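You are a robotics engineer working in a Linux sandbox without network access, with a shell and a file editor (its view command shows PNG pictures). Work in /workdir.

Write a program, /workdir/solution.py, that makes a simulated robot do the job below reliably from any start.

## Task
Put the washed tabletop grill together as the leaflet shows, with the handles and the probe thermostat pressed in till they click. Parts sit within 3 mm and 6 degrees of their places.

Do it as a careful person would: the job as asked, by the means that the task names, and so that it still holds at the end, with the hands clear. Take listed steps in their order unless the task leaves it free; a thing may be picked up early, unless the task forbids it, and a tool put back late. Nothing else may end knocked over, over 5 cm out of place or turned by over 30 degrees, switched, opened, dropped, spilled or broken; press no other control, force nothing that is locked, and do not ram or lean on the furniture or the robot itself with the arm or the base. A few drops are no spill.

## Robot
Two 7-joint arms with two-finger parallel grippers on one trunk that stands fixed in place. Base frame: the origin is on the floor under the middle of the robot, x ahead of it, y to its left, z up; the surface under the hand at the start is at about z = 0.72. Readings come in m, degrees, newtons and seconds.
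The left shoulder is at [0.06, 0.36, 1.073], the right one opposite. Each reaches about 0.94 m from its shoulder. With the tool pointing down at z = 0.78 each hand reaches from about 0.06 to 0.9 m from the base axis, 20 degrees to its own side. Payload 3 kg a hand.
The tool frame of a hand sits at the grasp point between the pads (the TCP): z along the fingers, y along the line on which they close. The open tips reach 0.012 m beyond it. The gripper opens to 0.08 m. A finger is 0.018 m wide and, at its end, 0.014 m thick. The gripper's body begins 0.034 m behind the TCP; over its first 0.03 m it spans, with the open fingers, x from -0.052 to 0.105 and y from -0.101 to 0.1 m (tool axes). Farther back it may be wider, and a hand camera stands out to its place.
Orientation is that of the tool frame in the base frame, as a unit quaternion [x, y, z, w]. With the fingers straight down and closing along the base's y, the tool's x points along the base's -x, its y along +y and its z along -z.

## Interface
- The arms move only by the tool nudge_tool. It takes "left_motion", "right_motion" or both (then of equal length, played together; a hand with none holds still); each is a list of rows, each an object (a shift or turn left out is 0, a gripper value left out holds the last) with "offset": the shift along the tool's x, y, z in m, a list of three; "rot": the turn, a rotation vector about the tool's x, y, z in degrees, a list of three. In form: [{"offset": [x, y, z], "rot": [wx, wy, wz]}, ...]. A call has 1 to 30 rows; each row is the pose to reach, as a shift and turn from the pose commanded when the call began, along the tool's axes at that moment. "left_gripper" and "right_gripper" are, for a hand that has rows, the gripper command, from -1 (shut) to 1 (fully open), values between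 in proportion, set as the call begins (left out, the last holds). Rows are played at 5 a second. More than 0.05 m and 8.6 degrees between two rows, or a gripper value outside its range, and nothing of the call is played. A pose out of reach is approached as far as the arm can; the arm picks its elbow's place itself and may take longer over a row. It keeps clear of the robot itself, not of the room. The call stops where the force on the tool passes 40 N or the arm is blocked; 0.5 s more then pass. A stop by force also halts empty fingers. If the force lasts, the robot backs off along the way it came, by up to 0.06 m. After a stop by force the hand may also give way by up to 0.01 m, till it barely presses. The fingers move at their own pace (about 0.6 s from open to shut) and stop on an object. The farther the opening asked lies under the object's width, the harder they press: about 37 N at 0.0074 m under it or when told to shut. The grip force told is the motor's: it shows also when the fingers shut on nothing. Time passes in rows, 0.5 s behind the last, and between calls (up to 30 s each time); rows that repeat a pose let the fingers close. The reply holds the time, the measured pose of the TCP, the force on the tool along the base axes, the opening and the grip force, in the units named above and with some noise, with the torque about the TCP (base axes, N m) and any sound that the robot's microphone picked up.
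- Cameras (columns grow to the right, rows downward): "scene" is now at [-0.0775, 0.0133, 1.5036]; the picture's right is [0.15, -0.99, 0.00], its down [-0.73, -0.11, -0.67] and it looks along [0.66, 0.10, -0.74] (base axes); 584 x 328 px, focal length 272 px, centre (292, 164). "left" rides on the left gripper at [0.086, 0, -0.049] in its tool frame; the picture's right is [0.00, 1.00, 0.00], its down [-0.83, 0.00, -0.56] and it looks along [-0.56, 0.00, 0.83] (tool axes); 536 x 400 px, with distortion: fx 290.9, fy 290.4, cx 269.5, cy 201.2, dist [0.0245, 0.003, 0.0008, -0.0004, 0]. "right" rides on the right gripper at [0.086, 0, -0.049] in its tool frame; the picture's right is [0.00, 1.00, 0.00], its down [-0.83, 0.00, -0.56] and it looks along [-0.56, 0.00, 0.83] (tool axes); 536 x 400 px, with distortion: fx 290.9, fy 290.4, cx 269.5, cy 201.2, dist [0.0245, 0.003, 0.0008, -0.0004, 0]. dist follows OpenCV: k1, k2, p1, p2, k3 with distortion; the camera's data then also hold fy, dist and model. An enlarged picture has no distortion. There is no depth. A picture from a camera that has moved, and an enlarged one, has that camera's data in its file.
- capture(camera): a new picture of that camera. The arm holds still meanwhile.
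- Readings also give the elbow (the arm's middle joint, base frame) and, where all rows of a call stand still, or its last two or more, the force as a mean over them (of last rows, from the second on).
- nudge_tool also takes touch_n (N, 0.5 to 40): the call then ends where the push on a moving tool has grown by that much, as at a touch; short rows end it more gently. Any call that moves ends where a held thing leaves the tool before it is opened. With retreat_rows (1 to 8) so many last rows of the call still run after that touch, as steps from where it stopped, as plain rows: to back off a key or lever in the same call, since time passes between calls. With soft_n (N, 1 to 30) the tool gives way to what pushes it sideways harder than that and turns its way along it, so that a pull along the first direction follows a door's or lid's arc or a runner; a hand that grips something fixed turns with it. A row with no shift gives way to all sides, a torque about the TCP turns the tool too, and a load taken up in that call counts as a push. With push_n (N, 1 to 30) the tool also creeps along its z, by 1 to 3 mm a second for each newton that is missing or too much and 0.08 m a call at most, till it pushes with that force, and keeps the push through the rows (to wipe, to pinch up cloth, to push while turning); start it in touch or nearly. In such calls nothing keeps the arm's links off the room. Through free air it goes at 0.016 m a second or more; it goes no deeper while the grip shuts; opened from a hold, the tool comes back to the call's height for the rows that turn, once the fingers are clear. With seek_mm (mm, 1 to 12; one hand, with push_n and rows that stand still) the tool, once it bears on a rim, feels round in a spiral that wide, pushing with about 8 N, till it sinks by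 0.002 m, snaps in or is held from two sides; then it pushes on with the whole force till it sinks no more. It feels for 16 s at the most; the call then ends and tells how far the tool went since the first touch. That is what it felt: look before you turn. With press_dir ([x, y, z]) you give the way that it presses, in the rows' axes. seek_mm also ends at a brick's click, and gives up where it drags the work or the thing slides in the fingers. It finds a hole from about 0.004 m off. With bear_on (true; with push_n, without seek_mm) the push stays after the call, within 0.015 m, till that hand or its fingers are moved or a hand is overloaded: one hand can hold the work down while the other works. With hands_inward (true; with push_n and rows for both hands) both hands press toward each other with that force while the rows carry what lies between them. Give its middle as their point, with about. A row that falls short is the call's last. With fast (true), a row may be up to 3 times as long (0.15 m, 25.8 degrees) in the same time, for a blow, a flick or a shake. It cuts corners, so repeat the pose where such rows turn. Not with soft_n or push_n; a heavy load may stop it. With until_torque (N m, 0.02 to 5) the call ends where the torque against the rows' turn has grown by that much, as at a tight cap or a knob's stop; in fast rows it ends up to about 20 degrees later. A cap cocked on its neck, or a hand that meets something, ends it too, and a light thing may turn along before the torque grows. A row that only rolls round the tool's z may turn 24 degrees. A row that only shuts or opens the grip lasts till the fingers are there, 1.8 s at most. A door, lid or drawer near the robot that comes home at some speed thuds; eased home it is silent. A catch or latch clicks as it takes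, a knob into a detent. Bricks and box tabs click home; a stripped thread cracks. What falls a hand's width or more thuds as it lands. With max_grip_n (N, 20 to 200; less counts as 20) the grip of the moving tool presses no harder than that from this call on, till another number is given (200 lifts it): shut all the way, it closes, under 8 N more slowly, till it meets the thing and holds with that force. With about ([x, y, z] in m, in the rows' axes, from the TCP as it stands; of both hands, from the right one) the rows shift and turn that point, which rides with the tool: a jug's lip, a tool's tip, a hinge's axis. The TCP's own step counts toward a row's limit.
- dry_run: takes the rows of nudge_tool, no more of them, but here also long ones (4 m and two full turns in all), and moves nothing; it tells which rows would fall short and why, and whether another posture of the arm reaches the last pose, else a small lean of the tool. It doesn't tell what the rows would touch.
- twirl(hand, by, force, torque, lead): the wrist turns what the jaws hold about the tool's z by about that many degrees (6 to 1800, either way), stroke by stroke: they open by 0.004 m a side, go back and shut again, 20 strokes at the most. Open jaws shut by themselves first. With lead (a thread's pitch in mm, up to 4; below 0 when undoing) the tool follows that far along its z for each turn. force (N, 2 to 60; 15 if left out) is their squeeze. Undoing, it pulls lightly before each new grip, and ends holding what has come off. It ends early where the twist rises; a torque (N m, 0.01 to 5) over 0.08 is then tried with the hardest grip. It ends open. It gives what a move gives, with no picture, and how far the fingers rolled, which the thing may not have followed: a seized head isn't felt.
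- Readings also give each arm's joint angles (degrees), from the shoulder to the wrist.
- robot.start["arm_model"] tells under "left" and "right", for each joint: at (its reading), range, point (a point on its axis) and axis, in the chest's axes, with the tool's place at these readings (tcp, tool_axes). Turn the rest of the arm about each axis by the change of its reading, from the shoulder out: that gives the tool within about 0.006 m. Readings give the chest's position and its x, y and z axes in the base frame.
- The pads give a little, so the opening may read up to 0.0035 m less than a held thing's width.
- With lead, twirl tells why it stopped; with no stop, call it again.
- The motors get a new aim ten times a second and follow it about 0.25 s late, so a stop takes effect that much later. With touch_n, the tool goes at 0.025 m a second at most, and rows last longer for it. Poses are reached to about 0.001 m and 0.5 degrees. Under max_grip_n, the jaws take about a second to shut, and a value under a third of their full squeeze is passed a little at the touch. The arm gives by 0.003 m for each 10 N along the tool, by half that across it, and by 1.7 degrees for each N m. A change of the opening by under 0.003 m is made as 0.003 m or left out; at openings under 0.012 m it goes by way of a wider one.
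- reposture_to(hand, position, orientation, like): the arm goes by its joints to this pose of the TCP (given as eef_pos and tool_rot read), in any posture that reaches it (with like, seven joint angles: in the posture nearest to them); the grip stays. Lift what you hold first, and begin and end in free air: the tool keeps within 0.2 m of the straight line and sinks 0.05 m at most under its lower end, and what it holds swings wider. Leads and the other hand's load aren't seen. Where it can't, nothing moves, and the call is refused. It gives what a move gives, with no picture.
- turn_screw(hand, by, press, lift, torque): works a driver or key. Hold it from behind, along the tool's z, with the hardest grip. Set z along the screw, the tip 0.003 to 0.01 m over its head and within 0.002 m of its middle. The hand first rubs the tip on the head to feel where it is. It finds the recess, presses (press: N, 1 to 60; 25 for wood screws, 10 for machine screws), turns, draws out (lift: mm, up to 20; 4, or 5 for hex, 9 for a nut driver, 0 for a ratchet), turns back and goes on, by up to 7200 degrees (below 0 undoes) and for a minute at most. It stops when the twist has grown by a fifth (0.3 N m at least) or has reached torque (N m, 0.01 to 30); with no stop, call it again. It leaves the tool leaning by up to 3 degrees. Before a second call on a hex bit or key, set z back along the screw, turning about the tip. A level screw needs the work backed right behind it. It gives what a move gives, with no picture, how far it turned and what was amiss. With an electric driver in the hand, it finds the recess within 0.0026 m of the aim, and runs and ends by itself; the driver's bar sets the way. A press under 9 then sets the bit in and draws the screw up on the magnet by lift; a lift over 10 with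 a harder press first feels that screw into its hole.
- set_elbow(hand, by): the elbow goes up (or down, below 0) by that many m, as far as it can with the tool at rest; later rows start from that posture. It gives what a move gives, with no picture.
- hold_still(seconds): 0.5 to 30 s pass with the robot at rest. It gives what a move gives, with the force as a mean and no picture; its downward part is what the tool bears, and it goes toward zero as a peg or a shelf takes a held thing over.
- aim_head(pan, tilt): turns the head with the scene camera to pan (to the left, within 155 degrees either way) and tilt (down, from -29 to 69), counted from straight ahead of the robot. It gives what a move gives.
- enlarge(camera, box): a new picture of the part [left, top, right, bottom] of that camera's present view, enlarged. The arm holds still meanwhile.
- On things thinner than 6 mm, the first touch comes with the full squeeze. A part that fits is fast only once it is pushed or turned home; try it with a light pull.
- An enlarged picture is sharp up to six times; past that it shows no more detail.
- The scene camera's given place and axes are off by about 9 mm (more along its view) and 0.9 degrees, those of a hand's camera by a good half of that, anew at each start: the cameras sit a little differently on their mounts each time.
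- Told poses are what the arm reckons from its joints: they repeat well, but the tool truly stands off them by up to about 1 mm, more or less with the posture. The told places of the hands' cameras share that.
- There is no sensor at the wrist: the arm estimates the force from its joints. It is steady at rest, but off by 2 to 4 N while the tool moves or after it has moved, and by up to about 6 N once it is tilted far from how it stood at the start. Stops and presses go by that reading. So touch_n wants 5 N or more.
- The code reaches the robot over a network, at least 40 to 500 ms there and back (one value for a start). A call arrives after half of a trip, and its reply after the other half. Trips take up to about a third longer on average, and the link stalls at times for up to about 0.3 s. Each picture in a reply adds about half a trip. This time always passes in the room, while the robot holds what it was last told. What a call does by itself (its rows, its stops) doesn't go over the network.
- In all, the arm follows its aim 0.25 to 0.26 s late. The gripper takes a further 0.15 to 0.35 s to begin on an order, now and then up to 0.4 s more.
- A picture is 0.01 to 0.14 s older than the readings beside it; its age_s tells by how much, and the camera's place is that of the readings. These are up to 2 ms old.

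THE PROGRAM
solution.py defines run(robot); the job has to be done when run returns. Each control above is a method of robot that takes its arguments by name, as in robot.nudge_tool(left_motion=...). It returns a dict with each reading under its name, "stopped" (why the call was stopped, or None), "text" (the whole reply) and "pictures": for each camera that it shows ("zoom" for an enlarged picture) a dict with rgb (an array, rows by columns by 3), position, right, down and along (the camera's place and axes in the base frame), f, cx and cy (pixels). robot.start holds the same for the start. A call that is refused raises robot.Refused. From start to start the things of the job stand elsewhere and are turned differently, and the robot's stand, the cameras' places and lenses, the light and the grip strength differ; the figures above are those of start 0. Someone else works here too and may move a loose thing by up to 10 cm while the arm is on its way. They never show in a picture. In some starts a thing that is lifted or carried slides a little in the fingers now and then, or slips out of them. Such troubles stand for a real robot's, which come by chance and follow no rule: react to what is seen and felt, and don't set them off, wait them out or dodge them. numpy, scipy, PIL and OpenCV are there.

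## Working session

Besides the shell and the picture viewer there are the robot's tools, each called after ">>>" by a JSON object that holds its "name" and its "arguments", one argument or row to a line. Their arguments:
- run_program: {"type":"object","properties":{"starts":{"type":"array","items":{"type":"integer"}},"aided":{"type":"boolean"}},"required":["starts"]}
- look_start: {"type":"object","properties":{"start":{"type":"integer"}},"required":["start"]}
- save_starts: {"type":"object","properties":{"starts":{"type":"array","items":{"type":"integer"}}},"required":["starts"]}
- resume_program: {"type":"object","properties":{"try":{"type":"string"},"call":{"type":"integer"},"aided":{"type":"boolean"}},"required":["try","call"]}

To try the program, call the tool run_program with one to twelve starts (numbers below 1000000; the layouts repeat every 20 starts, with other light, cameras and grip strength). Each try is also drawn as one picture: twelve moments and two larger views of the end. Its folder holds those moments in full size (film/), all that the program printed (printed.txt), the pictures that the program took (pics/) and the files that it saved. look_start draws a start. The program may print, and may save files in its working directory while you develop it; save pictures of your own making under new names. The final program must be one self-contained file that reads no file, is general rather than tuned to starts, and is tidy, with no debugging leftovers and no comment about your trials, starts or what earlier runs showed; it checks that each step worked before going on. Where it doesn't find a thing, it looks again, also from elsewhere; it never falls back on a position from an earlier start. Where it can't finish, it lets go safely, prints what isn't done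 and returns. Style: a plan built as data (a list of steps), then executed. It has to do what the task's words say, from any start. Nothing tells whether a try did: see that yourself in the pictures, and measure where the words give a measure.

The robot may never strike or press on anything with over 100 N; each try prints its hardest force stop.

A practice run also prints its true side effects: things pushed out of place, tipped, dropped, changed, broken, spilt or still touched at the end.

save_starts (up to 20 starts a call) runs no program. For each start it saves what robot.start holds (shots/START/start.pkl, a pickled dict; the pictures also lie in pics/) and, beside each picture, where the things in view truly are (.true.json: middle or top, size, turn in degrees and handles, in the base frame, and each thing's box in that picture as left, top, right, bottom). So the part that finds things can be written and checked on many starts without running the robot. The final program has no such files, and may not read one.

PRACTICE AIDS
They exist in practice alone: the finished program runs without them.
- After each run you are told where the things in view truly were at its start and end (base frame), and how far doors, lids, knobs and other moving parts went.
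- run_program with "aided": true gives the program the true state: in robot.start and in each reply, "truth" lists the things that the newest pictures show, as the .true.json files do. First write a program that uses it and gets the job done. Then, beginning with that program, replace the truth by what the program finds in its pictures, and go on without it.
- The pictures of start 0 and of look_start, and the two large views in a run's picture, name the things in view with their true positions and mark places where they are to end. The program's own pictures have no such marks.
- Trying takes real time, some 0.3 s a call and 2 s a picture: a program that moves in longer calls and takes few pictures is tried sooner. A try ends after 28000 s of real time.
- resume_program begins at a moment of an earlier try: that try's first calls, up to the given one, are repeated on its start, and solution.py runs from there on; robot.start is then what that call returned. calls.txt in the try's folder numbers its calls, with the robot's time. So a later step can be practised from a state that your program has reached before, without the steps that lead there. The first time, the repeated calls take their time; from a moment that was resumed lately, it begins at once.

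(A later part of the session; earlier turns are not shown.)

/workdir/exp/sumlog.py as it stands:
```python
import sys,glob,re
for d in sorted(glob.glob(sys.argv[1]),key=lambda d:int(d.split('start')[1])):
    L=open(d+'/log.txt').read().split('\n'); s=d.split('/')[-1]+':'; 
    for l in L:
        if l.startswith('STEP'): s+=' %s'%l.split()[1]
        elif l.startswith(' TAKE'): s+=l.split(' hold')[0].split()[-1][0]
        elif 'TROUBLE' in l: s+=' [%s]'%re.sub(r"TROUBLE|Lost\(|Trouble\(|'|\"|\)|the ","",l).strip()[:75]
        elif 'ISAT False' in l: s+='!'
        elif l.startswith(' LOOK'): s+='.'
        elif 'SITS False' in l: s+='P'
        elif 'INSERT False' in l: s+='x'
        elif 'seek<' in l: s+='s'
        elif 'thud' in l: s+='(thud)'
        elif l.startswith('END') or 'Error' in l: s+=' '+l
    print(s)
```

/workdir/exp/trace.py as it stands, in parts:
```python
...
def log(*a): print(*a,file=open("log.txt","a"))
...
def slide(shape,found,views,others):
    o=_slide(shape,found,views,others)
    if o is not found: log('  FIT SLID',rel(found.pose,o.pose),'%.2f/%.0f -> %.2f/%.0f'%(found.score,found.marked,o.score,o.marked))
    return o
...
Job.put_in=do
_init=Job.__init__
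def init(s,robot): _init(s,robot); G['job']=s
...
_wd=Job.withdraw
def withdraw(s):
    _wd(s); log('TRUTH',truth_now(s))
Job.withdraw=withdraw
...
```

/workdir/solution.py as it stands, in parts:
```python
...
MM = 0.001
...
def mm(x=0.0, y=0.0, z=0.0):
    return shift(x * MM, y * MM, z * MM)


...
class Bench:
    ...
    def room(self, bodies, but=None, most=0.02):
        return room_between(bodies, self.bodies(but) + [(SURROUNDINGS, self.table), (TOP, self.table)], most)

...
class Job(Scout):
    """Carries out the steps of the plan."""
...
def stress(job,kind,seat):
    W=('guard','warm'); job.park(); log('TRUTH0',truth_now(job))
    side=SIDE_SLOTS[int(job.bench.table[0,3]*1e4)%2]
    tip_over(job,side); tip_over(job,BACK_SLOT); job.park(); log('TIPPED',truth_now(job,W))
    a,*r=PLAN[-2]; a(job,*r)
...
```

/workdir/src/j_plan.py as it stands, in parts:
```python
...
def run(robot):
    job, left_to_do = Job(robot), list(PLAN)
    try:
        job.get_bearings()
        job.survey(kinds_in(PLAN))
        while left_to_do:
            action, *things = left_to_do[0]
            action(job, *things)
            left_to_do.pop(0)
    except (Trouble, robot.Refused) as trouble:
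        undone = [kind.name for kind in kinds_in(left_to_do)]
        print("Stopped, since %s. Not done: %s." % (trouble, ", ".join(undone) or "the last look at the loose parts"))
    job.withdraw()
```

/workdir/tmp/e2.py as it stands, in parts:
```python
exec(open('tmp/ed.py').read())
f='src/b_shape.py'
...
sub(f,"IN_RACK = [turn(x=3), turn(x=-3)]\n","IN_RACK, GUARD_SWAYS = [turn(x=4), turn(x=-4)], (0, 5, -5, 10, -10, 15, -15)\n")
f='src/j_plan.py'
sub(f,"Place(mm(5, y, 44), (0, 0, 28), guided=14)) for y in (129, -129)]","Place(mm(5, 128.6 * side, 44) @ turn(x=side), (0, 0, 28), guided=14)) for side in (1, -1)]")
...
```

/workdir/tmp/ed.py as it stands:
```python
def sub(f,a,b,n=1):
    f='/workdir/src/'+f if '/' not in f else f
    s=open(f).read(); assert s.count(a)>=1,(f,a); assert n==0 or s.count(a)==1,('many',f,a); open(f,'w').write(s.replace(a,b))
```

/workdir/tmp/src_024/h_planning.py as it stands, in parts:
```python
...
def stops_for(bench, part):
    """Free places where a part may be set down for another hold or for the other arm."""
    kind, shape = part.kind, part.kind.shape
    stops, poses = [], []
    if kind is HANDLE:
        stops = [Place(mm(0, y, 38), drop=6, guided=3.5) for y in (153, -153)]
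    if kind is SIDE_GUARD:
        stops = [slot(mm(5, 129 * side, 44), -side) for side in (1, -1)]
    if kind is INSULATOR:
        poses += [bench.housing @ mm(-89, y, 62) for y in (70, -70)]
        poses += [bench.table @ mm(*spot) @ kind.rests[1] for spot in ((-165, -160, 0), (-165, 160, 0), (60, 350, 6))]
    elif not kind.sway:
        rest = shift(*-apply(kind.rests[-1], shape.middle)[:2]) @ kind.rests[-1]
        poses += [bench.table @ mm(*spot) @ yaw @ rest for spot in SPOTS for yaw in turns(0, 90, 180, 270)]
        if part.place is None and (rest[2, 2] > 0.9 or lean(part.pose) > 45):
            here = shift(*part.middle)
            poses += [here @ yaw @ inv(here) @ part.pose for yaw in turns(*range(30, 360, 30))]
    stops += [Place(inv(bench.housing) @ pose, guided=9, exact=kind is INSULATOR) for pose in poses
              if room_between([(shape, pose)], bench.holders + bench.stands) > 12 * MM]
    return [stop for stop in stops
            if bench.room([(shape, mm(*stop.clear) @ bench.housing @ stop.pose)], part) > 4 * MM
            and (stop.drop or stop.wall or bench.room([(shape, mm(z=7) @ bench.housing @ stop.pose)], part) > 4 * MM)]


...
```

```bash
cd /workdir && cat src/a_head.py; sed -n '50,66p;93,125p;146,225p' src/c_parts.py; awk 'length>120{print FILENAME":"FNR": "length}' src/*.py
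```

```text
"""Assembles the tabletop grill shown on the leaflet.

Every part is known by its shape. The hand cameras find it on the table, measure it in the fingers and measure the
place where it belongs; the steps of the leaflet are the list PLAN at the end of this file.
Lengths are in metres and angles in degrees, except that shapes and their places are given in millimetres.
"""
import copy
import functools
import itertools
import re
from dataclasses import dataclass, field

import cv2
import numpy as np
from scipy.linalg import block_diag, eigh
from scipy.ndimage import gaussian_filter1d
from scipy.spatial.transform import Rotation

MM = 0.001
X, Y, Z = np.eye(3)
OPEN = 80.0             # the widest opening of a hand, mm
TABLE_HEIGHT = 0.72


class Trouble(Exception):
    """A step did not go as planned."""


class Lost(Trouble):
    """A part is not where it should be."""

    def __init__(self, part, how):
        super().__init__("the %s %s" % (part.kind.name, how))
        self.part = part


# ---------------------------------------------------------------------------------------------------------- poses

def turn(x=0.0, y=0.0, z=0.0):
    """The pose of a pure turn, given as a rotation vector in degrees."""
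    pose = np.eye(4)
    pose[:3, :3] = cv2.Rodrigues(np.radians([float(x), float(y), float(z)]))[0]
    return pose


def shift(x=0.0, y=0.0, z=0.0):
    pose = np.eye(4)
    pose[:3, 3] = x, y, z
    return pose


def mm(x=0.0, y=0.0, z=0.0):
    return shift(x * MM, y * MM, z * MM)


def inv(pose):
    out = np.eye(4)
    out[:3, :3] = pose[:3, :3].T
    out[:3, 3] = -pose[:3, :3].T @ pose[:3, 3]
    return out


def apply(pose, points):
    return np.asarray(points) @ pose[:3, :3].T + pose[:3, 3]


def unit(v):
    return v / np.maximum(np.linalg.norm(v, axis=-1, keepdims=True), 1e-12)


def as_pose(step):
    """The pose for six numbers: a shift and a rotation vector in radians."""
    return shift(*step[:3]) @ turn(*np.degrees(step[3:6]))


def as_step(pose):
    return np.r_[pose[:3, 3], Rotation.from_matrix(pose[:3, :3]).as_rotvec()]


def apart(a, b):
    """The distance and the angle between two poses."""
    step = as_step(inv(a) @ b)
    return np.linalg.norm(step[:3]), np.degrees(np.linalg.norm(step[3:]))


def heading(pose):
    return np.degrees(np.arctan2(pose[1, 0], pose[0, 0]))


def lean(pose):
    return np.degrees(np.arccos(np.clip(abs(pose[2, 2]), 0, 1)))


def spread(x, y, z, roll, pitch, yaw, about=np.eye(4)):
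    """How far a pose may be off: millimetres along, and degrees round, the axes of a frame given in that pose."""
    axes, point = about[:3, :3], about[:3, 3]
    steps = np.block([[axes, np.cross(point, axes.T).T], [np.zeros((3, 3)), axes]])
    return steps * np.r_[np.array([x, y, z]) * MM, np.radians([roll, pitch, yaw])]


def around(centre, radius):
    """Points that span the room round a centre."""
    return np.array(centre) + radius * np.vstack([np.eye(3), -np.eye(3)]) * (1, 1, 0.4)


def turns(*angles, axis=Z):
    return [turn(*axis * angle) for angle in angles]


DOWN = turn(y=180)


        s.block(sorted((70 * side, 68 * side)), (-110, 110), (0, 11))
        s.block((-70, 70), sorted((110 * side, 108 * side)), (0, 11))
        s.circle((12 * side, -74, 1.5), 8.6, mark=1)
        for end in (1, -1):
            s.circle((55 * side, 95 * end, 1.5), 10.2)
    return s


def insulator_shape():
    s = Shape(1.5)
    s.rod((0, 0, 0), (0, 0, 26), 18)
    for z in (0, 26):
        s.circle((0, 0, z), 18, inside=z > 0)
        s.circle((0, 0, z), 9, inside=-1)
    return s



def handle_shape():
    s = Shape(2)
    s.box((-42.8, 42.8), (-7.9, 7.9), (34, 46), rounding=3, glare=-1)
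    for side in (1, -1):
        s.rod((34 * side, 0, 11.6), (34 * side, 0, 34), 13.4, glare=-1)
        s.circle((34 * side, 0, 11.6), 13.4, inside=-1)
        s.block((34 * side - 2, 34 * side + 2), (-2, 2), (0, 12))
    return s


def side_guard_shape():
    s = Shape(2)
    s.prism([(-70, -1, 0), (70, -1, 0), (70, -1, 62), (-15, -1, 62), (-70, -1, 30)], (0, 2, 0))
    s.box((1, 13), (-1, 1), (62, 70), mark=1)
    s.box((63, 70), (-1, 1), (62, 70), mark=1)
    for y in (1, -1):
        for a, b in (((70, 20), (70, 62)), ((63, 62), (13, 62)), ((1, 62), (-15, 62)), ((-15, 62), (-70, 30)),
                     ((-70, 30), (-70, 20))):
            s.line((a[0], y, a[1]), (b[0], y, b[1]))
    return s


def back_guard_shape():
    s = Shape(2.5)
    s.block((-120, 120), (-1, 1), (0, 70))
    for y in (1, -1):
        s.line((-120, y, 70), (120, y, 70))
        for x in (120, -120):
            s.line((x, y, 20), (x, y, 70), mark=1)
    return s


def cup_shape():
    s = Shape(2)
    s.block((-27, 48.4), (-35.3, 35.3), (0.8, 2.7))
    s.box((-31.4, -27.6), (-43.7, 43.7), (0, 26), rounding=0.8, glare=-1)
    s.box((-51.8, -29), (-10.8, 10.8), (15.5, 22.1), rounding=3, glare=-1, mark=1)
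    s.line((49.8, -30, 19.5), (49.8, 30, 19.5), radius=0.5, faces=(X, Z), glare=-1)
    s.line((48.3, -30, 4), (48.3, 30, 4), radius=2, faces=(X, -Z), glare=-1)
    for side in (1, -1):
        s.block((-27, 48.4), sorted((35.3 * side, 35.8 * side)), (2, 19.4))
        s.block(sorted((11.9 + 36.8 * side, 11.9 + 37.3 * side)), (-34, 34), (2, 19.4))
        s.line((-20, 35 * side, 19.7), (44, 35 * side, 19.7), bright=side * Y)
        s.line((11.9 + 36.5 * side, -30, 19.7), (11.9 + 36.5 * side, 30, 19.7), bright=side * X)
        s.line((-20, 36.5 * side, 19.5), (44, 36.5 * side, 19.5), radius=0.5, faces=(side * Y, Z), glare=-1)
        s.line((-20, 35 * side, 4), (44, 35 * side, 4), radius=2, faces=(side * Y, -Z), glare=-1)
        s.line((44, 31 * side, 3), (44, 31 * side, 19), radius=6, faces=(side * Y, X), glare=-1)
    return s


@functools.cache
def finger_shape(gap):
    """Both fingers in the tool's frame, at an opening in whole millimetres."""
    s = Shape(3)
    for side in (1, -1):
        near = gap / 2
        s.block((-9, 9), sorted((near * side, (near + 14) * side)), (-7, 12))
        s.prism([(-10.5, (near + y) * side, z) for y, z in ((1, -7), (15, -7), (28, -34), (6, -34))], (21, 0, 0))
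    return s


def palm_shape():
    """The gripper's body, the box on its one side, the camera on its stalk, and the wrist."""
    s = Shape()
    s.prism([(-20, -101, -33.5), (20, -101, -33.5), (33, -101, -110), (-33, -101, -110)], (0, 202, 0))
    s.block((-53, -20), (-18, 18), (-88, -44.5))
    s.block((68, 105), (-16, 16), (-88, -48.5))
    s.prism([(25, -7, -90), (70, -7, -62), (70, -7, -85), (25, -7, -112)], (0, 14, 0))
    s.block((-68, 68), (-68, 68), (-260, -107))
    return s


def surroundings_shape():
    """In the housing's frame: the leaflet's stand, the cloths, the wall at the left and the corner at the right."""
    s = Shape()
    s.prism([(237, -310, 0), (400, -310, 270), (400, -310, 0)], (0, 450, 0))
    s.prism([(226, 140, 0), (285, 140, 100), (400, 140, 100), (400, 140, 0)], (0, 443, 0))
    s.block((-500, 400), (583, 800), (0, 600))
    s.block((108, 400), (-900, -638), (0, 600))
    return s


def stand_shape():
    """The block in which a handle stands at first."""
    s = Shape()
    s.block((-50, 50), (-12.5, 12.5), (0, 12))
    return s


def top_shape():
    """A level top that is wider than any reach."""
    s = Shape()
    s.block((-300, 300), (-700, 700), (-20, 0))
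    return s


def pad_shape():
    """The outline of the black pads of the open hand, as its own camera sees them."""
    s = Shape(1, painted=True)
    for side in (1, -1):
        near, far = (OPEN / 2 + 2.5) * side, (OPEN / 2 + 8.28) * side
        s.line((9.46, near, 8.52), (9.46, far - 0.7 * side, 8.52), bright=Z)
        s.line((9.46, far, 7.5), (9.46, far, -5.27), bright=side * Y)
        s.line((8.5, far, -5.27), (-9.46, far, -5.27), bright=side * Y)
        s.line((-9.46, near, -5.27), (-9.46, far - side, -5.27), bright=-X)
    return s


HOUSING, PADS, PALM = housing_shape(), pad_shape(), palm_shape()
SURROUNDINGS, STAND, TOP = surroundings_shape(), stand_shape(), top_shape()
```

```bash
cd /workdir && cat > tmp/e1.py <<'E'
exec(open('tmp/ed.py').read())
sub('h_planning.py','''    return [stop for stop in stops
            if bench.room([(shape, mm(*stop.clear) @ bench.housing @ stop.pose)], part) > 4 * MM
            and (stop.drop or stop.wall or bench.room([(shape, mm(z=7) @ bench.housing @ stop.pose)], part) > 4 * MM)]
''','''    return list(filter(is_free, stops))
''')
sub('h_planning.py','''    kind, shape = part.kind, part.kind.shape
    stops, poses = [], []
''','''    def is_free(stop):
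        lifts = [stop.clear] if stop.drop or stop.wall else [stop.clear, (0, 0, 7)]
        return bench.room([(shape, mm(*lift) @ bench.housing @ stop.pose) for lift in lifts], part) > 4 * MM

    kind, shape = part.kind, part.kind.shape
    stops, poses = [], []
''')
sub('j_plan.py','''    except (Trouble, robot.Refused) as trouble:
''','''    except Exception as trouble:
''')
sub('exp/trace.py','''def withdraw(s):
''','''def withdraw(s):
''')
sub('exp/trace.py','''_init=Job.__init__''','''_kin=kinds_in
def kinds_in(steps):
    if sys.exc_info()[0]: log('STOPPED',traceback.format_exc())
    return _kin(steps)
_init=Job.__init__''')
E
python3 tmp/e1.py
./mk; python3 -c "import ast;ast.parse(open('solution.py').read())"; rm -rf tmp/src_025; cp -r src tmp/src_025
```

```text
(no output)
```

>>> {"name": "run_program", "arguments": {
  "starts": [113,114,115,116,117,118,119,121,123,124,127,128]
}}

```text
start 113: the program ran to its end; ended at 1227 s after 640 calls; force stops 0; side effects: none; picture: runs/025_start113/film.png
truly, at the start (base frame, m): grill housing middle [0.515, 0.215, 0.751], turned -90.0 degrees; cooking plate middle [0.39, 0.621, 0.738], turned 84.0 degrees; heat reflector middle [0.626, 0.54, 0.735], turned -79.0 degrees; insulator middle [0.457, -0.206, 0.739], turned -45.0 degrees; insulator middle [0.515, -0.014, 0.739], turned -145.0 degrees; insulator middle [0.606, -0.197, 0.739], turned 167.0 degrees; heating element middle [0.636, -0.085, 0.737], turned -90.0 degrees; grease chute middle [0.527, -0.223, 0.739], turned -57.0 degrees; grease cup middle [0.405, -0.125, 0.739], turned -90.0 degrees; bun warmer middle [0.492, -0.323, 0.73], turned -166.0 degrees; long splash guard middle [0.71, 0.233, 0.759], turned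 -89.0 degrees; sloped splash guard middle [0.685, 0.232, 0.759], turned -89.0 degrees; sloped splash guard middle [0.66, 0.232, 0.759], turned -89.0 degrees; carrying handle middle [0.555, -0.032, 0.751], turned 0.0 degrees; carrying handle middle [0.555, -0.142, 0.751], turned 0.0 degrees; probe thermostat middle [0.408, -0.02, 0.743], turned -90.0 degrees
truly, at the end (base frame, m): grill housing middle [0.515, 0.215, 0.751], turned -90.0 degrees; cooking plate middle [0.514, 0.215, 0.79], turned -90.0 degrees; heat reflector middle [0.515, 0.215, 0.767], turned -90.0 degrees; insulator middle [0.569, 0.31, 0.773], turned 37.0 degrees; heating element middle [0.515, 0.215, 0.771], turned -90.0 degrees; grease chute middle [0.426, 0.216, 0.771], turned -90.0 degrees; grease cup middle [0.442, 0.216, 0.743], turned -90.0 degrees; bun warmer middle [0.558, 0.216, 0.826], turned -90.0 degrees; long splash guard middle [0.605, 0.215, 0.799], turned 90.0 degrees; sloped splash guard middle [0.519, 0.343, 0.799], turned 0.0 degrees; sloped splash guard middle [0.52, 0.088, 0.799], turned 0.0 degrees; carrying handle middle [0.515, 0.368, 0.782], turned 90.0 degrees; carrying handle middle [0.515, 0.062, 0.782], turned 90.0 degrees; probe thermostat middle [0.398, 0.127, 0.748], turned -90.0 degrees; plate drying board middle [0.508, 0.54, 0.723], turned -92.0 degrees

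start 114: the program ran to its end; ended at 998 s after 526 calls; force stops 0; side effects: none; picture: runs/025_start114/film.png
truly, at the start (base frame, m): grill housing middle [0.665, 0.115, 0.751], turned -90.0 degrees; cooking plate middle [0.618, 0.492, 0.739], turned -90.0 degrees; heat reflector middle [0.797, 0.492, 0.735], turned -90.0 degrees; insulator middle [0.591, -0.071, 0.733], turned -86.0 degrees; insulator middle [0.65, -0.143, 0.739], turned -90.0 degrees; insulator middle [0.609, -0.308, 0.739], turned -169.0 degrees; insulator middle [0.724, -0.313, 0.739], turned -69.0 degrees; heating element middle [0.786, -0.186, 0.737], turned -90.0 degrees; grease chute middle [0.54, -0.307, 0.739], turned -136.0 degrees; grease cup middle [0.554, -0.225, 0.739], turned -90.0 degrees; bun warmer middle [0.671, -0.379, 0.733], turned -176.0 degrees; long splash guard middle [0.863, 0.122, 0.759], turned -90.0 degrees; sloped splash guard middle [0.838, 0.122, 0.759], turned -90.0 degrees; sloped splash guard middle [0.813, 0.122, 0.759], turned -90.0 degrees; carrying handle middle [0.705, -0.132, 0.751], turned 0.0 degrees; carrying handle middle [0.705, -0.242, 0.751], turned 0.0 degrees
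truly, at the end (base frame, m): grill housing middle [0.665, 0.115, 0.751], turned -90.0 degrees; cooking plate middle [0.666, 0.114, 0.79], turned -90.0 degrees; heat reflector middle [0.665, 0.114, 0.767], turned -90.0 degrees; insulator middle [0.72, 0.21, 0.773], turned 113.0 degrees; insulator middle [0.61, 0.209, 0.773], turned 78.0 degrees; heating element middle [0.667, 0.114, 0.771], turned -90.0 degrees; grease chute middle [0.577, 0.116, 0.771], turned -90.0 degrees; grease cup middle [0.592, 0.115, 0.743], turned -90.0 degrees; bun warmer middle [0.709, 0.116, 0.826], turned 89.0 degrees; long splash guard middle [0.755, 0.114, 0.799], turned -90.0 degrees; sloped splash guard middle [0.671, 0.242, 0.799], turned 0.0 degrees; sloped splash guard middle [0.671, -0.013, 0.799], turned 0.0 degrees; carrying handle middle [0.665, 0.268, 0.782], turned -90.0 degrees; carrying handle middle [0.665, -0.038, 0.782], turned 90.0 degrees; probe thermostat middle [0.548, 0.027, 0.748], turned -90.0 degrees; plate drying board middle [0.701, 0.492, 0.723], turned -90.0 degrees

start 115: the program ran to its end; ended at 1034 s after 596 calls; force stops 0; side effects: none; picture: runs/025_start115/film.png
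truly, at the start (base frame, m): grill housing middle [0.665, 0.265, 0.751], turned -90.0 degrees; cooking plate middle [0.611, 0.642, 0.739], turned -95.0 degrees; heat reflector middle [0.789, 0.628, 0.735], turned -95.0 degrees; insulator middle [0.627, 0.051, 0.739], turned 140.0 degrees; insulator middle [0.636, -0.037, 0.739], turned 98.0 degrees; insulator middle [0.67, -0.039, 0.739], turned -100.0 degrees; insulator middle [0.657, -0.079, 0.739], turned -86.0 degrees; heating element middle [0.84, -0.138, 0.734], turned 94.0 degrees; grease chute middle [0.66, -0.128, 0.739], turned -86.0 degrees; grease cup middle [0.561, -0.082, 0.739], turned -86.0 degrees; bun warmer middle [0.653, -0.243, 0.733], turned -151.0 degrees; long splash guard middle [0.853, 0.307, 0.759], turned -88.0 degrees; sloped splash guard middle [0.828, 0.306, 0.759], turned -88.0 degrees; sloped splash guard middle [0.803, 0.306, 0.759], turned -88.0 degrees; carrying handle middle [0.705, 0.022, 0.751], turned 4.0 degrees; carrying handle middle [0.713, -0.088, 0.751], turned 4.0 degrees
truly, at the end (base frame, m): grill housing middle [0.665, 0.265, 0.751], turned -90.0 degrees; cooking plate middle [0.665, 0.265, 0.79], turned -89.0 degrees; heat reflector middle [0.666, 0.265, 0.767], turned -90.0 degrees; insulator middle [0.72, 0.36, 0.773], turned 164.0 degrees; insulator middle [0.72, 0.17, 0.773], turned -101.0 degrees; insulator middle [0.611, 0.36, 0.773], turned -22.0 degrees; heating element middle [0.666, 0.264, 0.771], turned -90.0 degrees; grease chute middle [0.576, 0.264, 0.771], turned -90.0 degrees; grease cup middle [0.592, 0.266, 0.743], turned -90.0 degrees; bun warmer middle [0.708, 0.264, 0.826], turned 90.0 degrees; long splash guard middle [0.756, 0.264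, 0.799], turned -90.0 degrees; sloped splash guard middle [0.67, 0.393, 0.799], turned 0.0 degrees; sloped splash guard middle [0.669, 0.138, 0.799], turned 0.0 degrees; carrying handle middle [0.665, 0.418, 0.782], turned 90.0 degrees; carrying handle middle [0.665, 0.112, 0.782], turned 90.0 degrees; probe thermostat middle [0.548, 0.177, 0.748], turned -90.0 degrees

start 116: the program ran to its end; ended at 1006 s after 550 calls; force stops 0; side effects: none; picture: runs/025_start116/film.png
truly, at the start (base frame, m): grill housing middle [0.665, 0.165, 0.751], turned -90.0 degrees; cooking plate middle [0.582, 0.527, 0.739], turned -83.0 degrees; heat reflector middle [0.76, 0.55, 0.735], turned -83.0 degrees; insulator middle [0.669, -0.025, 0.733], turned -168.0 degrees; insulator middle [0.637, -0.108, 0.739], turned 44.0 degrees; insulator middle [0.648, -0.143, 0.739], turned -91.0 degrees; insulator middle [0.647, -0.186, 0.739], turned -91.0 degrees; heating element middle [0.784, -0.144, 0.737], turned -91.0 degrees; grease chute middle [0.647, -0.235, 0.739], turned -91.0 degrees; grease cup middle [0.538, -0.181, 0.739], turned 54.0 degrees; bun warmer middle [0.595, -0.317, 0.733], turned -179.0 degrees; long splash guard middle [0.861, 0.158, 0.759], turned -88.0 degrees; sloped splash guard middle [0.836, 0.158, 0.759], turned -88.0 degrees; sloped splash guard middle [0.811, 0.157, 0.759], turned -88.0 degrees; carrying handle middle [0.704, -0.089, 0.751], turned -1.0 degrees; carrying handle middle [0.702, -0.199, 0.751], turned -1.0 degrees
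truly, at the end (base frame, m): grill housing middle [0.665, 0.165, 0.751], turned -90.0 degrees; cooking plate middle [0.665, 0.164, 0.79], turned -90.0 degrees; heat reflector middle [0.664, 0.165, 0.767], turned -90.0 degrees; insulator middle [0.72, 0.26, 0.773], turned -50.0 degrees; heating element middle [0.665, 0.164, 0.771], turned -90.0 degrees; grease chute middle [0.577, 0.165, 0.771], turned -89.0 degrees; grease cup middle [0.592, 0.165, 0.743], turned -90.0 degrees; bun warmer middle [0.708, 0.166, 0.826], turned 90.0 degrees; long splash guard middle [0.756, 0.165, 0.799], turned -90.0 degrees; sloped splash guard middle [0.67, 0.293, 0.799], turned 0.0 degrees; sloped splash guard middle [0.67, 0.037, 0.799], turned 0.0 degrees; carrying handle middle [0.665, 0.318, 0.782], turned 90.0 degrees; carrying handle middle [0.665, 0.012, 0.782], turned 90.0 degrees; probe thermostat middle [0.548, 0.077, 0.748], turned -90.0 degrees; plate drying board middle [0.664, 0.538, 0.723], turned -83.0 degrees

start 117: the program ran to its end; ended at 911 s after 518 calls; force stops 0; side effects: none; picture: runs/025_start117/film.png
truly, at the start (base frame, m): grill housing middle [0.515, 0.215, 0.751], turned -90.0 degrees; cooking plate middle [0.417, 0.545, 0.739], turned -84.0 degrees; heat reflector middle [0.595, 0.564, 0.735], turned -84.0 degrees; insulator middle [0.498, -0.028, 0.739], turned 67.0 degrees; insulator middle [0.417, 0.025, 0.733], turned -120.0 degrees; insulator middle [0.506, -0.099, 0.739], turned -90.0 degrees; insulator middle [0.506, -0.142, 0.739], turned -90.0 degrees; heating element middle [0.684, -0.146, 0.737], turned -100.0 degrees; grease chute middle [0.506, -0.191, 0.739], turned -90.0 degrees; grease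 cup middle [0.407, -0.15, 0.739], turned -173.0 degrees; bun warmer middle [0.463, -0.298, 0.73], turned -21.0 degrees; long splash guard middle [0.714, 0.167, 0.759], turned -94.0 degrees; sloped splash guard middle [0.689, 0.169, 0.759], turned -94.0 degrees; sloped splash guard middle [0.664, 0.17, 0.759], turned -94.0 degrees; carrying handle middle [0.56, -0.044, 0.751], turned 0.0 degrees; carrying handle middle [0.561, -0.154, 0.751], turned 0.0 degrees
truly, at the end (base frame, m): grill housing middle [0.515, 0.215, 0.751], turned -90.0 degrees; cooking plate middle [0.515, 0.214, 0.79], turned -90.0 degrees; heat reflector middle [0.515, 0.216, 0.767], turned -90.0 degrees; heating element middle [0.515, 0.214, 0.771], turned -89.0 degrees; grease chute middle [0.426, 0.214, 0.771], turned -91.0 degrees; grease cup middle [0.442, 0.215, 0.743], turned -90.0 degrees; bun warmer middle [0.558, 0.217, 0.826], turned -90.0 degrees; long splash guard middle [0.606, 0.216, 0.799], turned -90.0 degrees; sloped splash guard middle [0.52, 0.343, 0.799], turned 0.0 degrees; sloped splash guard middle [0.52, 0.088, 0.799], turned 0.0 degrees; carrying handle middle [0.515, 0.368, 0.782], turned -90.0 degrees; carrying handle middle [0.515, 0.062, 0.782], turned -90.0 degrees; probe thermostat middle [0.398, 0.127, 0.748], turned -90.0 degrees; plate drying board middle [0.5, 0.554, 0.723], turned -84.0 degrees

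start 118: the program ran to its end; ended at 862 s after 488 calls; force stops 0; side effects: none; picture: runs/025_start118/film.png
truly, at the start (base frame, m): grill housing middle [0.565, 0.065, 0.751], turned -90.0 degrees; cooking plate middle [0.511, 0.422, 0.739], turned -86.0 degrees; heat reflector middle [0.689, 0.434, 0.735], turned -86.0 degrees; insulator middle [0.435, -0.108, 0.733], turned -154.0 degrees; insulator middle [0.55, -0.193, 0.739], turned -90.0 degrees; insulator middle [0.55, -0.236, 0.739], turned -90.0 degrees; insulator middle [0.557, -0.177, 0.739], turned 101.0 degrees; heating element middle [0.703, -0.248, 0.737], turned -98.0 degrees; grease chute middle [0.55, -0.328, 0.739], turned -90.0 degrees; grease cup middle [0.454, -0.275, 0.739], turned -90.0 degrees; bun warmer middle [0.565, -0.382, 0.736], turned 0.0 degrees; long splash guard middle [0.747, 0.022, 0.759], turned -93.0 degrees; sloped splash guard middle [0.722, 0.024, 0.759], turned -93.0 degrees; sloped splash guard middle [0.697, 0.025, 0.759], turned -93.0 degrees; carrying handle middle [0.605, -0.182, 0.751], turned 0.0 degrees; carrying handle middle [0.605, -0.292, 0.751], turned 0.0 degrees
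truly, at the end (base frame, m): grill housing middle [0.565, 0.065, 0.751], turned -90.0 degrees; cooking plate middle [0.566, 0.066, 0.79], turned -89.0 degrees; heat reflector middle [0.565, 0.066, 0.767], turned -90.0 degrees; heating element middle [0.565, 0.064, 0.771], turned -90.0 degrees; grease chute middle [0.475, 0.065, 0.771], turned -90.0 degrees; grease cup middle [0.492, 0.065, 0.743], turned -90.0 degrees; bun warmer middle [0.607, 0.065, 0.826], turned 90.0 degrees; long splash guard middle [0.656, 0.065, 0.799], turned -90.0 degrees; sloped splash guard middle [0.571, 0.193, 0.799], turned 0.0 degrees; sloped splash guard middle [0.57, -0.062, 0.799], turned 0.0 degrees; carrying handle middle [0.565, 0.218, 0.782], turned 90.0 degrees; carrying handle middle [0.565, -0.088, 0.782], turned -90.0 degrees; probe thermostat middle [0.448, -0.023, 0.748], turned -90.0 degrees; plate drying board middle [0.594, 0.428, 0.723], turned -86.0 degrees; fittings drying board middle [0.565, -0.27, 0.729], turned -90.0 degrees

start 119: the program ran to its end; ended at 953 s after 556 calls; force stops 0; side effects: none; picture: runs/025_start119/film.png
truly, at the start (base frame, m): grill housing middle [0.665, 0.065, 0.751], turned -90.0 degrees; cooking plate middle [0.581, 0.407, 0.739], turned -83.0 degrees; heat reflector middle [0.758, 0.43, 0.735], turned -83.0 degrees; insulator middle [0.661, -0.151, 0.739], turned -85.0 degrees; insulator middle [0.664, -0.194, 0.739], turned -85.0 degrees; insulator middle [0.604, -0.362, 0.739], turned -36.0 degrees; insulator middle [0.672, -0.279, 0.739], turned -85.0 degrees; heating element middle [0.803, -0.225, 0.737], turned -85.0 degrees; grease chute middle [0.676, -0.328, 0.739], turned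 -85.0 degrees; grease cup middle [0.575, -0.269, 0.739], turned 13.0 degrees; bun warmer middle [0.739, -0.417, 0.73], turned -170.0 degrees; long splash guard middle [0.866, 0.082, 0.759], turned -89.0 degrees; sloped splash guard middle [0.841, 0.082, 0.759], turned -89.0 degrees; sloped splash guard middle [0.816, 0.081, 0.759], turned -89.0 degrees; carrying handle middle [0.718, -0.178, 0.751], turned 5.0 degrees; carrying handle middle [0.727, -0.288, 0.751], turned 5.0 degrees
truly, at the end (base frame, m): grill housing middle [0.665, 0.065, 0.751], turned -90.0 degrees; cooking plate middle [0.664, 0.065, 0.79], turned -90.0 degrees; heat reflector middle [0.665, 0.066, 0.767], turned -90.0 degrees; insulator middle [0.611, 0.16, 0.773], turned 130.0 degrees; insulator middle [0.72, 0.16, 0.773], turned 10.0 degrees; heating element middle [0.665, 0.064, 0.771], turned -90.0 degrees; grease chute middle [0.576, 0.066, 0.771], turned -89.0 degrees; grease cup middle [0.592, 0.066, 0.743], turned -90.0 degrees; bun warmer middle [0.708, 0.064, 0.826], turned -90.0 degrees; long splash guard middle [0.756, 0.065, 0.799], turned -90.0 degrees; sloped splash guard middle [0.671, 0.192, 0.799], turned 0.0 degrees; sloped splash guard middle [0.67, -0.062, 0.799], turned 0.0 degrees; carrying handle middle [0.665, 0.218, 0.782], turned -90.0 degrees; carrying handle middle [0.665, -0.088, 0.782], turned -90.0 degrees; probe thermostat middle [0.548, -0.023, 0.748], turned -90.0 degrees; plate drying board middle [0.663, 0.418, 0.723], turned -83.0 degrees

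start 121: the program ran to its end; ended at 979 s after 541 calls; force stops 0; side effects: none; picture: runs/025_start121/film.png
truly, at the start (base frame, m): grill housing middle [0.615, 0.165, 0.751], turned -90.0 degrees; cooking plate middle [0.528, 0.498, 0.739], turned -85.0 degrees; heat reflector middle [0.706, 0.515, 0.735], turned -85.0 degrees; insulator middle [0.634, -0.043, 0.739], turned 171.0 degrees; insulator middle [0.614, -0.094, 0.739], turned -85.0 degrees; insulator middle [0.628, -0.151, 0.739], turned -52.0 degrees; insulator middle [0.621, -0.179, 0.739], turned -85.0 degrees; heating element middle [0.753, -0.125, 0.737], turned -85.0 degrees; grease chute middle [0.625, -0.228, 0.739], turned -85.0 degrees; grease cup middle [0.547, -0.171, 0.739], turned -172.0 degrees; bun warmer middle [0.645, -0.281, 0.736], turned 5.0 degrees; long splash guard middle [0.792, 0.138, 0.759], turned -91.0 degrees; sloped splash guard middle [0.767, 0.138, 0.759], turned -91.0 degrees; sloped splash guard middle [0.742, 0.139, 0.759], turned -91.0 degrees; carrying handle middle [0.668, -0.078, 0.751], turned 5.0 degrees; carrying handle middle [0.677, -0.188, 0.751], turned 5.0 degrees
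truly, at the end (base frame, m): grill housing middle [0.615, 0.165, 0.751], turned -90.0 degrees; cooking plate middle [0.614, 0.165, 0.79], turned -90.0 degrees; heat reflector middle [0.616, 0.165, 0.767], turned -90.0 degrees; heating element middle [0.615, 0.164, 0.771], turned -90.0 degrees; grease chute middle [0.527, 0.164, 0.771], turned -90.0 degrees; grease cup middle [0.542, 0.164, 0.743], turned -90.0 degrees; bun warmer middle [0.657, 0.165, 0.826], turned -90.0 degrees; long splash guard middle [0.705, 0.165, 0.799], turned -90.0 degrees; sloped splash guard middle [0.619, 0.292, 0.799], turned 0.0 degrees; sloped splash guard middle [0.62, 0.037, 0.799], turned 0.0 degrees; carrying handle middle [0.615, 0.318, 0.782], turned 90.0 degrees; carrying handle middle [0.615, 0.012, 0.782], turned -90.0 degrees; probe thermostat middle [0.498, 0.077, 0.748], turned -90.0 degrees; plate drying board middle [0.611, 0.506, 0.723], turned -85.0 degrees

start 123: the program ran to its end; ended at 909 s after 512 calls; force stops 0; side effects: none; picture: runs/025_start123/film.png
truly, at the start (base frame, m): grill housing middle [0.615, 0.115, 0.751], turned -90.0 degrees; cooking plate middle [0.519, 0.454, 0.739], turned -84.0 degrees; heat reflector middle [0.705, 0.498, 0.735], turned 84.0 degrees; insulator middle [0.695, -0.191, 0.739], turned -42.0 degrees; insulator middle [0.553, -0.222, 0.739], turned -91.0 degrees; insulator middle [0.614, -0.104, 0.739], turned 158.0 degrees; insulator middle [0.6, -0.229, 0.739], turned -90.0 degrees; heating element middle [0.791, -0.18, 0.734], turned -96.0 degrees; grease chute middle [0.6, -0.278, 0.739], turned -90.0 degrees; grease cup middle [0.481, -0.237, 0.739], turned -5.0 degrees; bun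 warmer middle [0.587, -0.401, 0.733], turned -19.0 degrees; long splash guard middle [0.807, 0.081, 0.759], turned -94.0 degrees; sloped splash guard middle [0.782, 0.083, 0.759], turned -94.0 degrees; sloped splash guard middle [0.757, 0.084, 0.759], turned -94.0 degrees; carrying handle middle [0.655, -0.132, 0.751], turned 0.0 degrees; carrying handle middle [0.655, -0.242, 0.751], turned 0.0 degrees
truly, at the end (base frame, m): grill housing middle [0.615, 0.115, 0.751], turned -90.0 degrees; cooking plate middle [0.614, 0.115, 0.79], turned -90.0 degrees; heat reflector middle [0.614, 0.115, 0.767], turned -90.0 degrees; insulator middle [0.56, 0.21, 0.773], turned 29.0 degrees; insulator middle [0.669, 0.21, 0.773], turned -6.0 degrees; heating element middle [0.617, 0.114, 0.771], turned -91.0 degrees; grease chute middle [0.526, 0.115, 0.771], turned -91.0 degrees; grease cup middle [0.542, 0.114, 0.743], turned -90.0 degrees; bun warmer middle [0.658, 0.114, 0.826], turned -90.0 degrees; long splash guard middle [0.707, 0.115, 0.799], turned -90.0 degrees; sloped splash guard middle [0.62, 0.242, 0.799], turned 0.0 degrees; sloped splash guard middle [0.62, -0.013, 0.799], turned 0.0 degrees; carrying handle middle [0.615, 0.268, 0.782], turned 91.0 degrees; carrying handle middle [0.615, -0.038, 0.782], turned -90.0 degrees; probe thermostat middle [0.498, 0.027, 0.748], turned -90.0 degrees; plate drying board middle [0.602, 0.462, 0.723], turned -84.0 degrees

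start 124: the program ran to its end; ended at 1004 s after 542 calls; force stops 0; side effects: none; picture: runs/025_start124/film.png
truly, at the start (base frame, m): grill housing middle [0.565, 0.115, 0.751], turned -90.0 degrees; cooking plate middle [0.495, 0.505, 0.739], turned -108.0 degrees; heat reflector middle [0.665, 0.449, 0.735], turned -108.0 degrees; insulator middle [0.545, -0.112, 0.739], turned -87.0 degrees; insulator middle [0.643, -0.066, 0.728], turned -10.0 degrees; insulator middle [0.55, -0.197, 0.739], turned -87.0 degrees; insulator middle [0.552, -0.24, 0.739], turned -87.0 degrees; heating element middle [0.685, -0.189, 0.737], turned -87.0 degrees; grease chute middle [0.555, -0.289, 0.739], turned -87.0 degrees; grease cup middle [0.433, -0.249, 0.739], turned 15.0 degrees; bun warmer middle [0.573, -0.342, 0.736], turned 3.0 degrees; long splash guard middle [0.766, 0.077, 0.759], turned -91.0 degrees; sloped splash guard middle [0.741, 0.078, 0.759], turned -91.0 degrees; sloped splash guard middle [0.716, 0.078, 0.759], turned -91.0 degrees; carrying handle middle [0.602, -0.14, 0.751], turned 3.0 degrees; carrying handle middle [0.608, -0.25, 0.751], turned 3.0 degrees
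truly, at the end (base frame, m): grill housing middle [0.565, 0.115, 0.751], turned -90.0 degrees; cooking plate middle [0.565, 0.115, 0.79], turned -90.0 degrees; heat reflector middle [0.566, 0.116, 0.767], turned -90.0 degrees; insulator middle [0.51, 0.209, 0.773], turned -8.0 degrees; insulator middle [0.511, 0.019, 0.773], turned -97.0 degrees; heating element middle [0.565, 0.114, 0.771], turned -90.0 degrees; grease chute middle [0.477, 0.115, 0.771], turned -90.0 degrees; grease cup middle [0.492, 0.113, 0.743], turned -90.0 degrees; bun warmer middle [0.608, 0.113, 0.826], turned 90.0 degrees; long splash guard middle [0.656, 0.116, 0.799], turned -90.0 degrees; sloped splash guard middle [0.57, 0.242, 0.799], turned 0.0 degrees; sloped splash guard middle [0.571, -0.013, 0.799], turned 0.0 degrees; carrying handle middle [0.565, 0.268, 0.782], turned -90.0 degrees; carrying handle middle [0.566, -0.038, 0.782], turned -90.0 degrees; probe thermostat middle [0.449, 0.027, 0.748], turned -90.0 degrees; plate drying board middle [0.574, 0.479, 0.723], turned -108.0 degrees

start 127: the program ran to its end; ended at 1179 s after 545 calls; force stops 0; side effects: none; picture: runs/025_start127/film.png
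truly, at the start (base frame, m): grill housing middle [0.565, 0.165, 0.751], turned -90.0 degrees; cooking plate middle [0.493, 0.542, 0.739], turned -92.0 degrees; heat reflector middle [0.66, 0.564, 0.735], turned -93.0 degrees; insulator middle [0.569, -0.038, 0.739], turned 21.0 degrees; insulator middle [0.538, -0.18, 0.739], turned 22.0 degrees; insulator middle [0.55, -0.136, 0.739], turned -90.0 degrees; insulator middle [0.533, -0.041, 0.739], turned 37.0 degrees; heating element middle [0.686, -0.135, 0.737], turned -90.0 degrees; grease chute middle [0.432, 0.006, 0.733], turned 68.0 degrees; grease cup middle [0.455, -0.175, 0.739], turned -90.0 degrees; bun warmer middle [0.565, -0.282, 0.736], turned 0.0 degrees; long splash guard middle [0.764, 0.161, 0.759], turned -93.0 degrees; sloped splash guard middle [0.739, 0.163, 0.759], turned -93.0 degrees; sloped splash guard middle [0.714, 0.164, 0.759], turned -93.0 degrees; carrying handle middle [0.605, -0.082, 0.751], turned 0.0 degrees; carrying handle middle [0.605, -0.192, 0.751], turned 0.0 degrees
truly, at the end (base frame, m): grill housing middle [0.565, 0.165, 0.751], turned -90.0 degrees; cooking plate middle [0.565, 0.164, 0.79], turned -90.0 degrees; heat reflector middle [0.564, 0.164, 0.767], turned -90.0 degrees; insulator middle [0.509, 0.261, 0.773], turned 69.0 degrees; insulator middle [0.51, 0.071, 0.773], turned -152.0 degrees; heating element middle [0.566, 0.165, 0.771], turned -90.0 degrees; grease chute middle [0.476, 0.165, 0.771], turned 93.0 degrees; grease cup middle [0.492, 0.166, 0.743], turned -90.0 degrees; bun warmer middle [0.608, 0.165, 0.826], turned -90.0 degrees; long splash guard middle [0.655, 0.165, 0.799], turned 90.0 degrees; sloped splash guard middle [0.571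, 0.293, 0.799], turned 0.0 degrees; sloped splash guard middle [0.571, 0.037, 0.799], turned 0.0 degrees; carrying handle middle [0.565, 0.318, 0.782], turned 90.0 degrees; carrying handle middle [0.565, 0.012, 0.782], turned 90.0 degrees; probe thermostat middle [0.448, 0.077, 0.748], turned -90.0 degrees; plate drying board middle [0.576, 0.538, 0.723], turned -92.0 degrees

start 128: the program ran to its end; ended at 1129 s after 627 calls; force stops 0; side effects: none; picture: runs/025_start128/film.png
truly, at the start (base frame, m): grill housing middle [0.565, 0.265, 0.751], turned -90.0 degrees; cooking plate middle [0.488, 0.607, 0.739], turned -86.0 degrees; heat reflector middle [0.701, 0.61, 0.735], turned 93.0 degrees; insulator middle [0.504, 0.089, 0.728], turned 178.0 degrees; insulator middle [0.535, 0.012, 0.739], turned 86.0 degrees; insulator middle [0.55, -0.036, 0.739], turned -90.0 degrees; insulator middle [0.55, -0.079, 0.739], turned -90.0 degrees; heating element middle [0.694, -0.046, 0.737], turned 103.0 degrees; grease chute middle [0.55, -0.128, 0.739], turned -90.0 degrees; grease cup middle [0.454, -0.075, 0.739], turned -90.0 degrees; bun warmer middle [0.565, -0.182, 0.736], turned 0.0 degrees; long splash guard middle [0.755, 0.305, 0.759], turned -84.0 degrees; sloped splash guard middle [0.73, 0.302, 0.759], turned -84.0 degrees; sloped splash guard middle [0.705, 0.3, 0.759], turned -84.0 degrees; carrying handle middle [0.605, 0.018, 0.751], turned 0.0 degrees; carrying handle middle [0.605, -0.092, 0.751], turned 0.0 degrees
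truly, at the end (base frame, m): grill housing middle [0.565, 0.265, 0.751], turned -90.0 degrees; cooking plate middle [0.565, 0.265, 0.79], turned -90.0 degrees; heat reflector middle [0.566, 0.266, 0.767], turned -90.0 degrees; insulator middle [0.511, 0.169, 0.773], turned 158.0 degrees; insulator middle [0.619, 0.36, 0.773], turned -180.0 degrees; insulator middle [0.51, 0.361, 0.773], turned -169.0 degrees; insulator middle [0.619, 0.17, 0.773], turned 176.0 degrees; heating element middle [0.567, 0.264, 0.771], turned -90.0 degrees; grease chute middle [0.476, 0.264, 0.771], turned -90.0 degrees; grease cup middle [0.492, 0.264, 0.743], turned -90.0 degrees; bun warmer middle [0.608, 0.266, 0.826], turned -90.0 degrees; long splash guard middle [0.656, 0.266, 0.799], turned -90.0 degrees; sloped splash guard middle [0.571, 0.393, 0.799], turned 0.0 degrees; sloped splash guard middle [0.57, 0.137, 0.799], turned 0.0 degrees; carrying handle middle [0.565, 0.418, 0.782], turned 90.0 degrees; carrying handle middle [0.565, 0.112, 0.782], turned -90.0 degrees
```

```bash
cd /workdir; python3 exp/sumlog.py 'runs/025_*'; cat runs/025_*/printed.txt | head; grep -l STOPPED runs/025_*/log.txt; grep -h "SOUND" runs/025_*/log.txt | sed 's/.*SOUND//' | sort | uniq -c | cut -c1-150
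```

```text
025_start113: 0r 1l 2l 3l 4l [insulator is not free to be grasped call 165]l 5r 6r 7l 8l 9r 10l 11l 12l [long splash guard is not where it was call 395] [(choose no long splash guard is to be found call 411]l.. 13r 14r 15l [grease cup is not where it was call 521]l [grease cup slipped out of fingers call 550]l [grease cup slipped out of fingers call 574]r.... END t 1227 real 1818 calls 640
025_start114: 0r [grease chute is not where it was call 57]r 1l 2l 3r 4l 5r 6r 7l 8l 9rs 10l 11l 12l.. 13r 14l 15l.... END t 998 real 1565 calls 526
025_start115: 0l 1l 2l 3l 4l 5l 6rl [heating element is not where it was call 220]l 7l!!l 8l 9r 10l 11l 12l.. 13rl 14r 15r.... END t 1034 real 1697 calls 596
025_start116: 0r 1l 2l 3l 4l 5r 6r 7l 8l 9r 10l 11l 12l.. 13r 14r 15r.... END t 1006 real 1602 calls 550
025_start117: 0r 1l 2l 3r 4l 5r [insulator did not come between fingers as it should call 171]l 6r 7l 8ls 9r 10l 11l 12l.. 13l 14r 15r.... END t 911 real 1469 calls 518
025_start118: 0r 1l 2l 3r 4r 5r 6r 7l 8r 9r 10l 11r 12l.. 13r 14l 15l.... END t 862 real 1418 calls 488
025_start119: 0r 1l 2l 3r 4r 5r 6r 7l 8rl 9r 10l 11l 12lx.. 13r 14lxx 15r.... END t 953 real 1576 calls 556
025_start121: 0r 1l 2l 3l 4l 5r 6r 7l 8l 9r 10l 11l!!r 12l.. 13r 14rx 15r.... END t 979 real 1570 calls 541
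025_start123: 0r 1l 2l 3r 4r 5r 6r 7l 8l 9r 10l 11l 12l!.. 13r 14l 15r.... END t 908 real 1498 calls 512
025_start124: 0r 1l 2l 3r 4r 5llr 6r 7l 8l 9r 10l 11l 12l.. 13r 14l 15r.... END t 1004 real 1575 calls 542
025_start127: 0r [grease chute is not where it was call 44]l 1l 2l 3r 4l 5r 6r 7l 8l 9r 10l 11l 12l [long splash guard is not where it was call 363]l.. 13r 14r 15lr.... END t 1178 real 1773 calls 545
025_start128: 0r 1l 2l 3l 4l 5 [(choose insulator cannot be brought to its place by either hand call 156]lrrr 6l 7l 8l [carrying handle is not where it was call 315]l 9r [carrying handle slipped out of fingers call 376]r 10l 11l 12l.. 13l 14r 15r.... END t 1128 real 1798 calls 627
     36  ['heard: snap']
```

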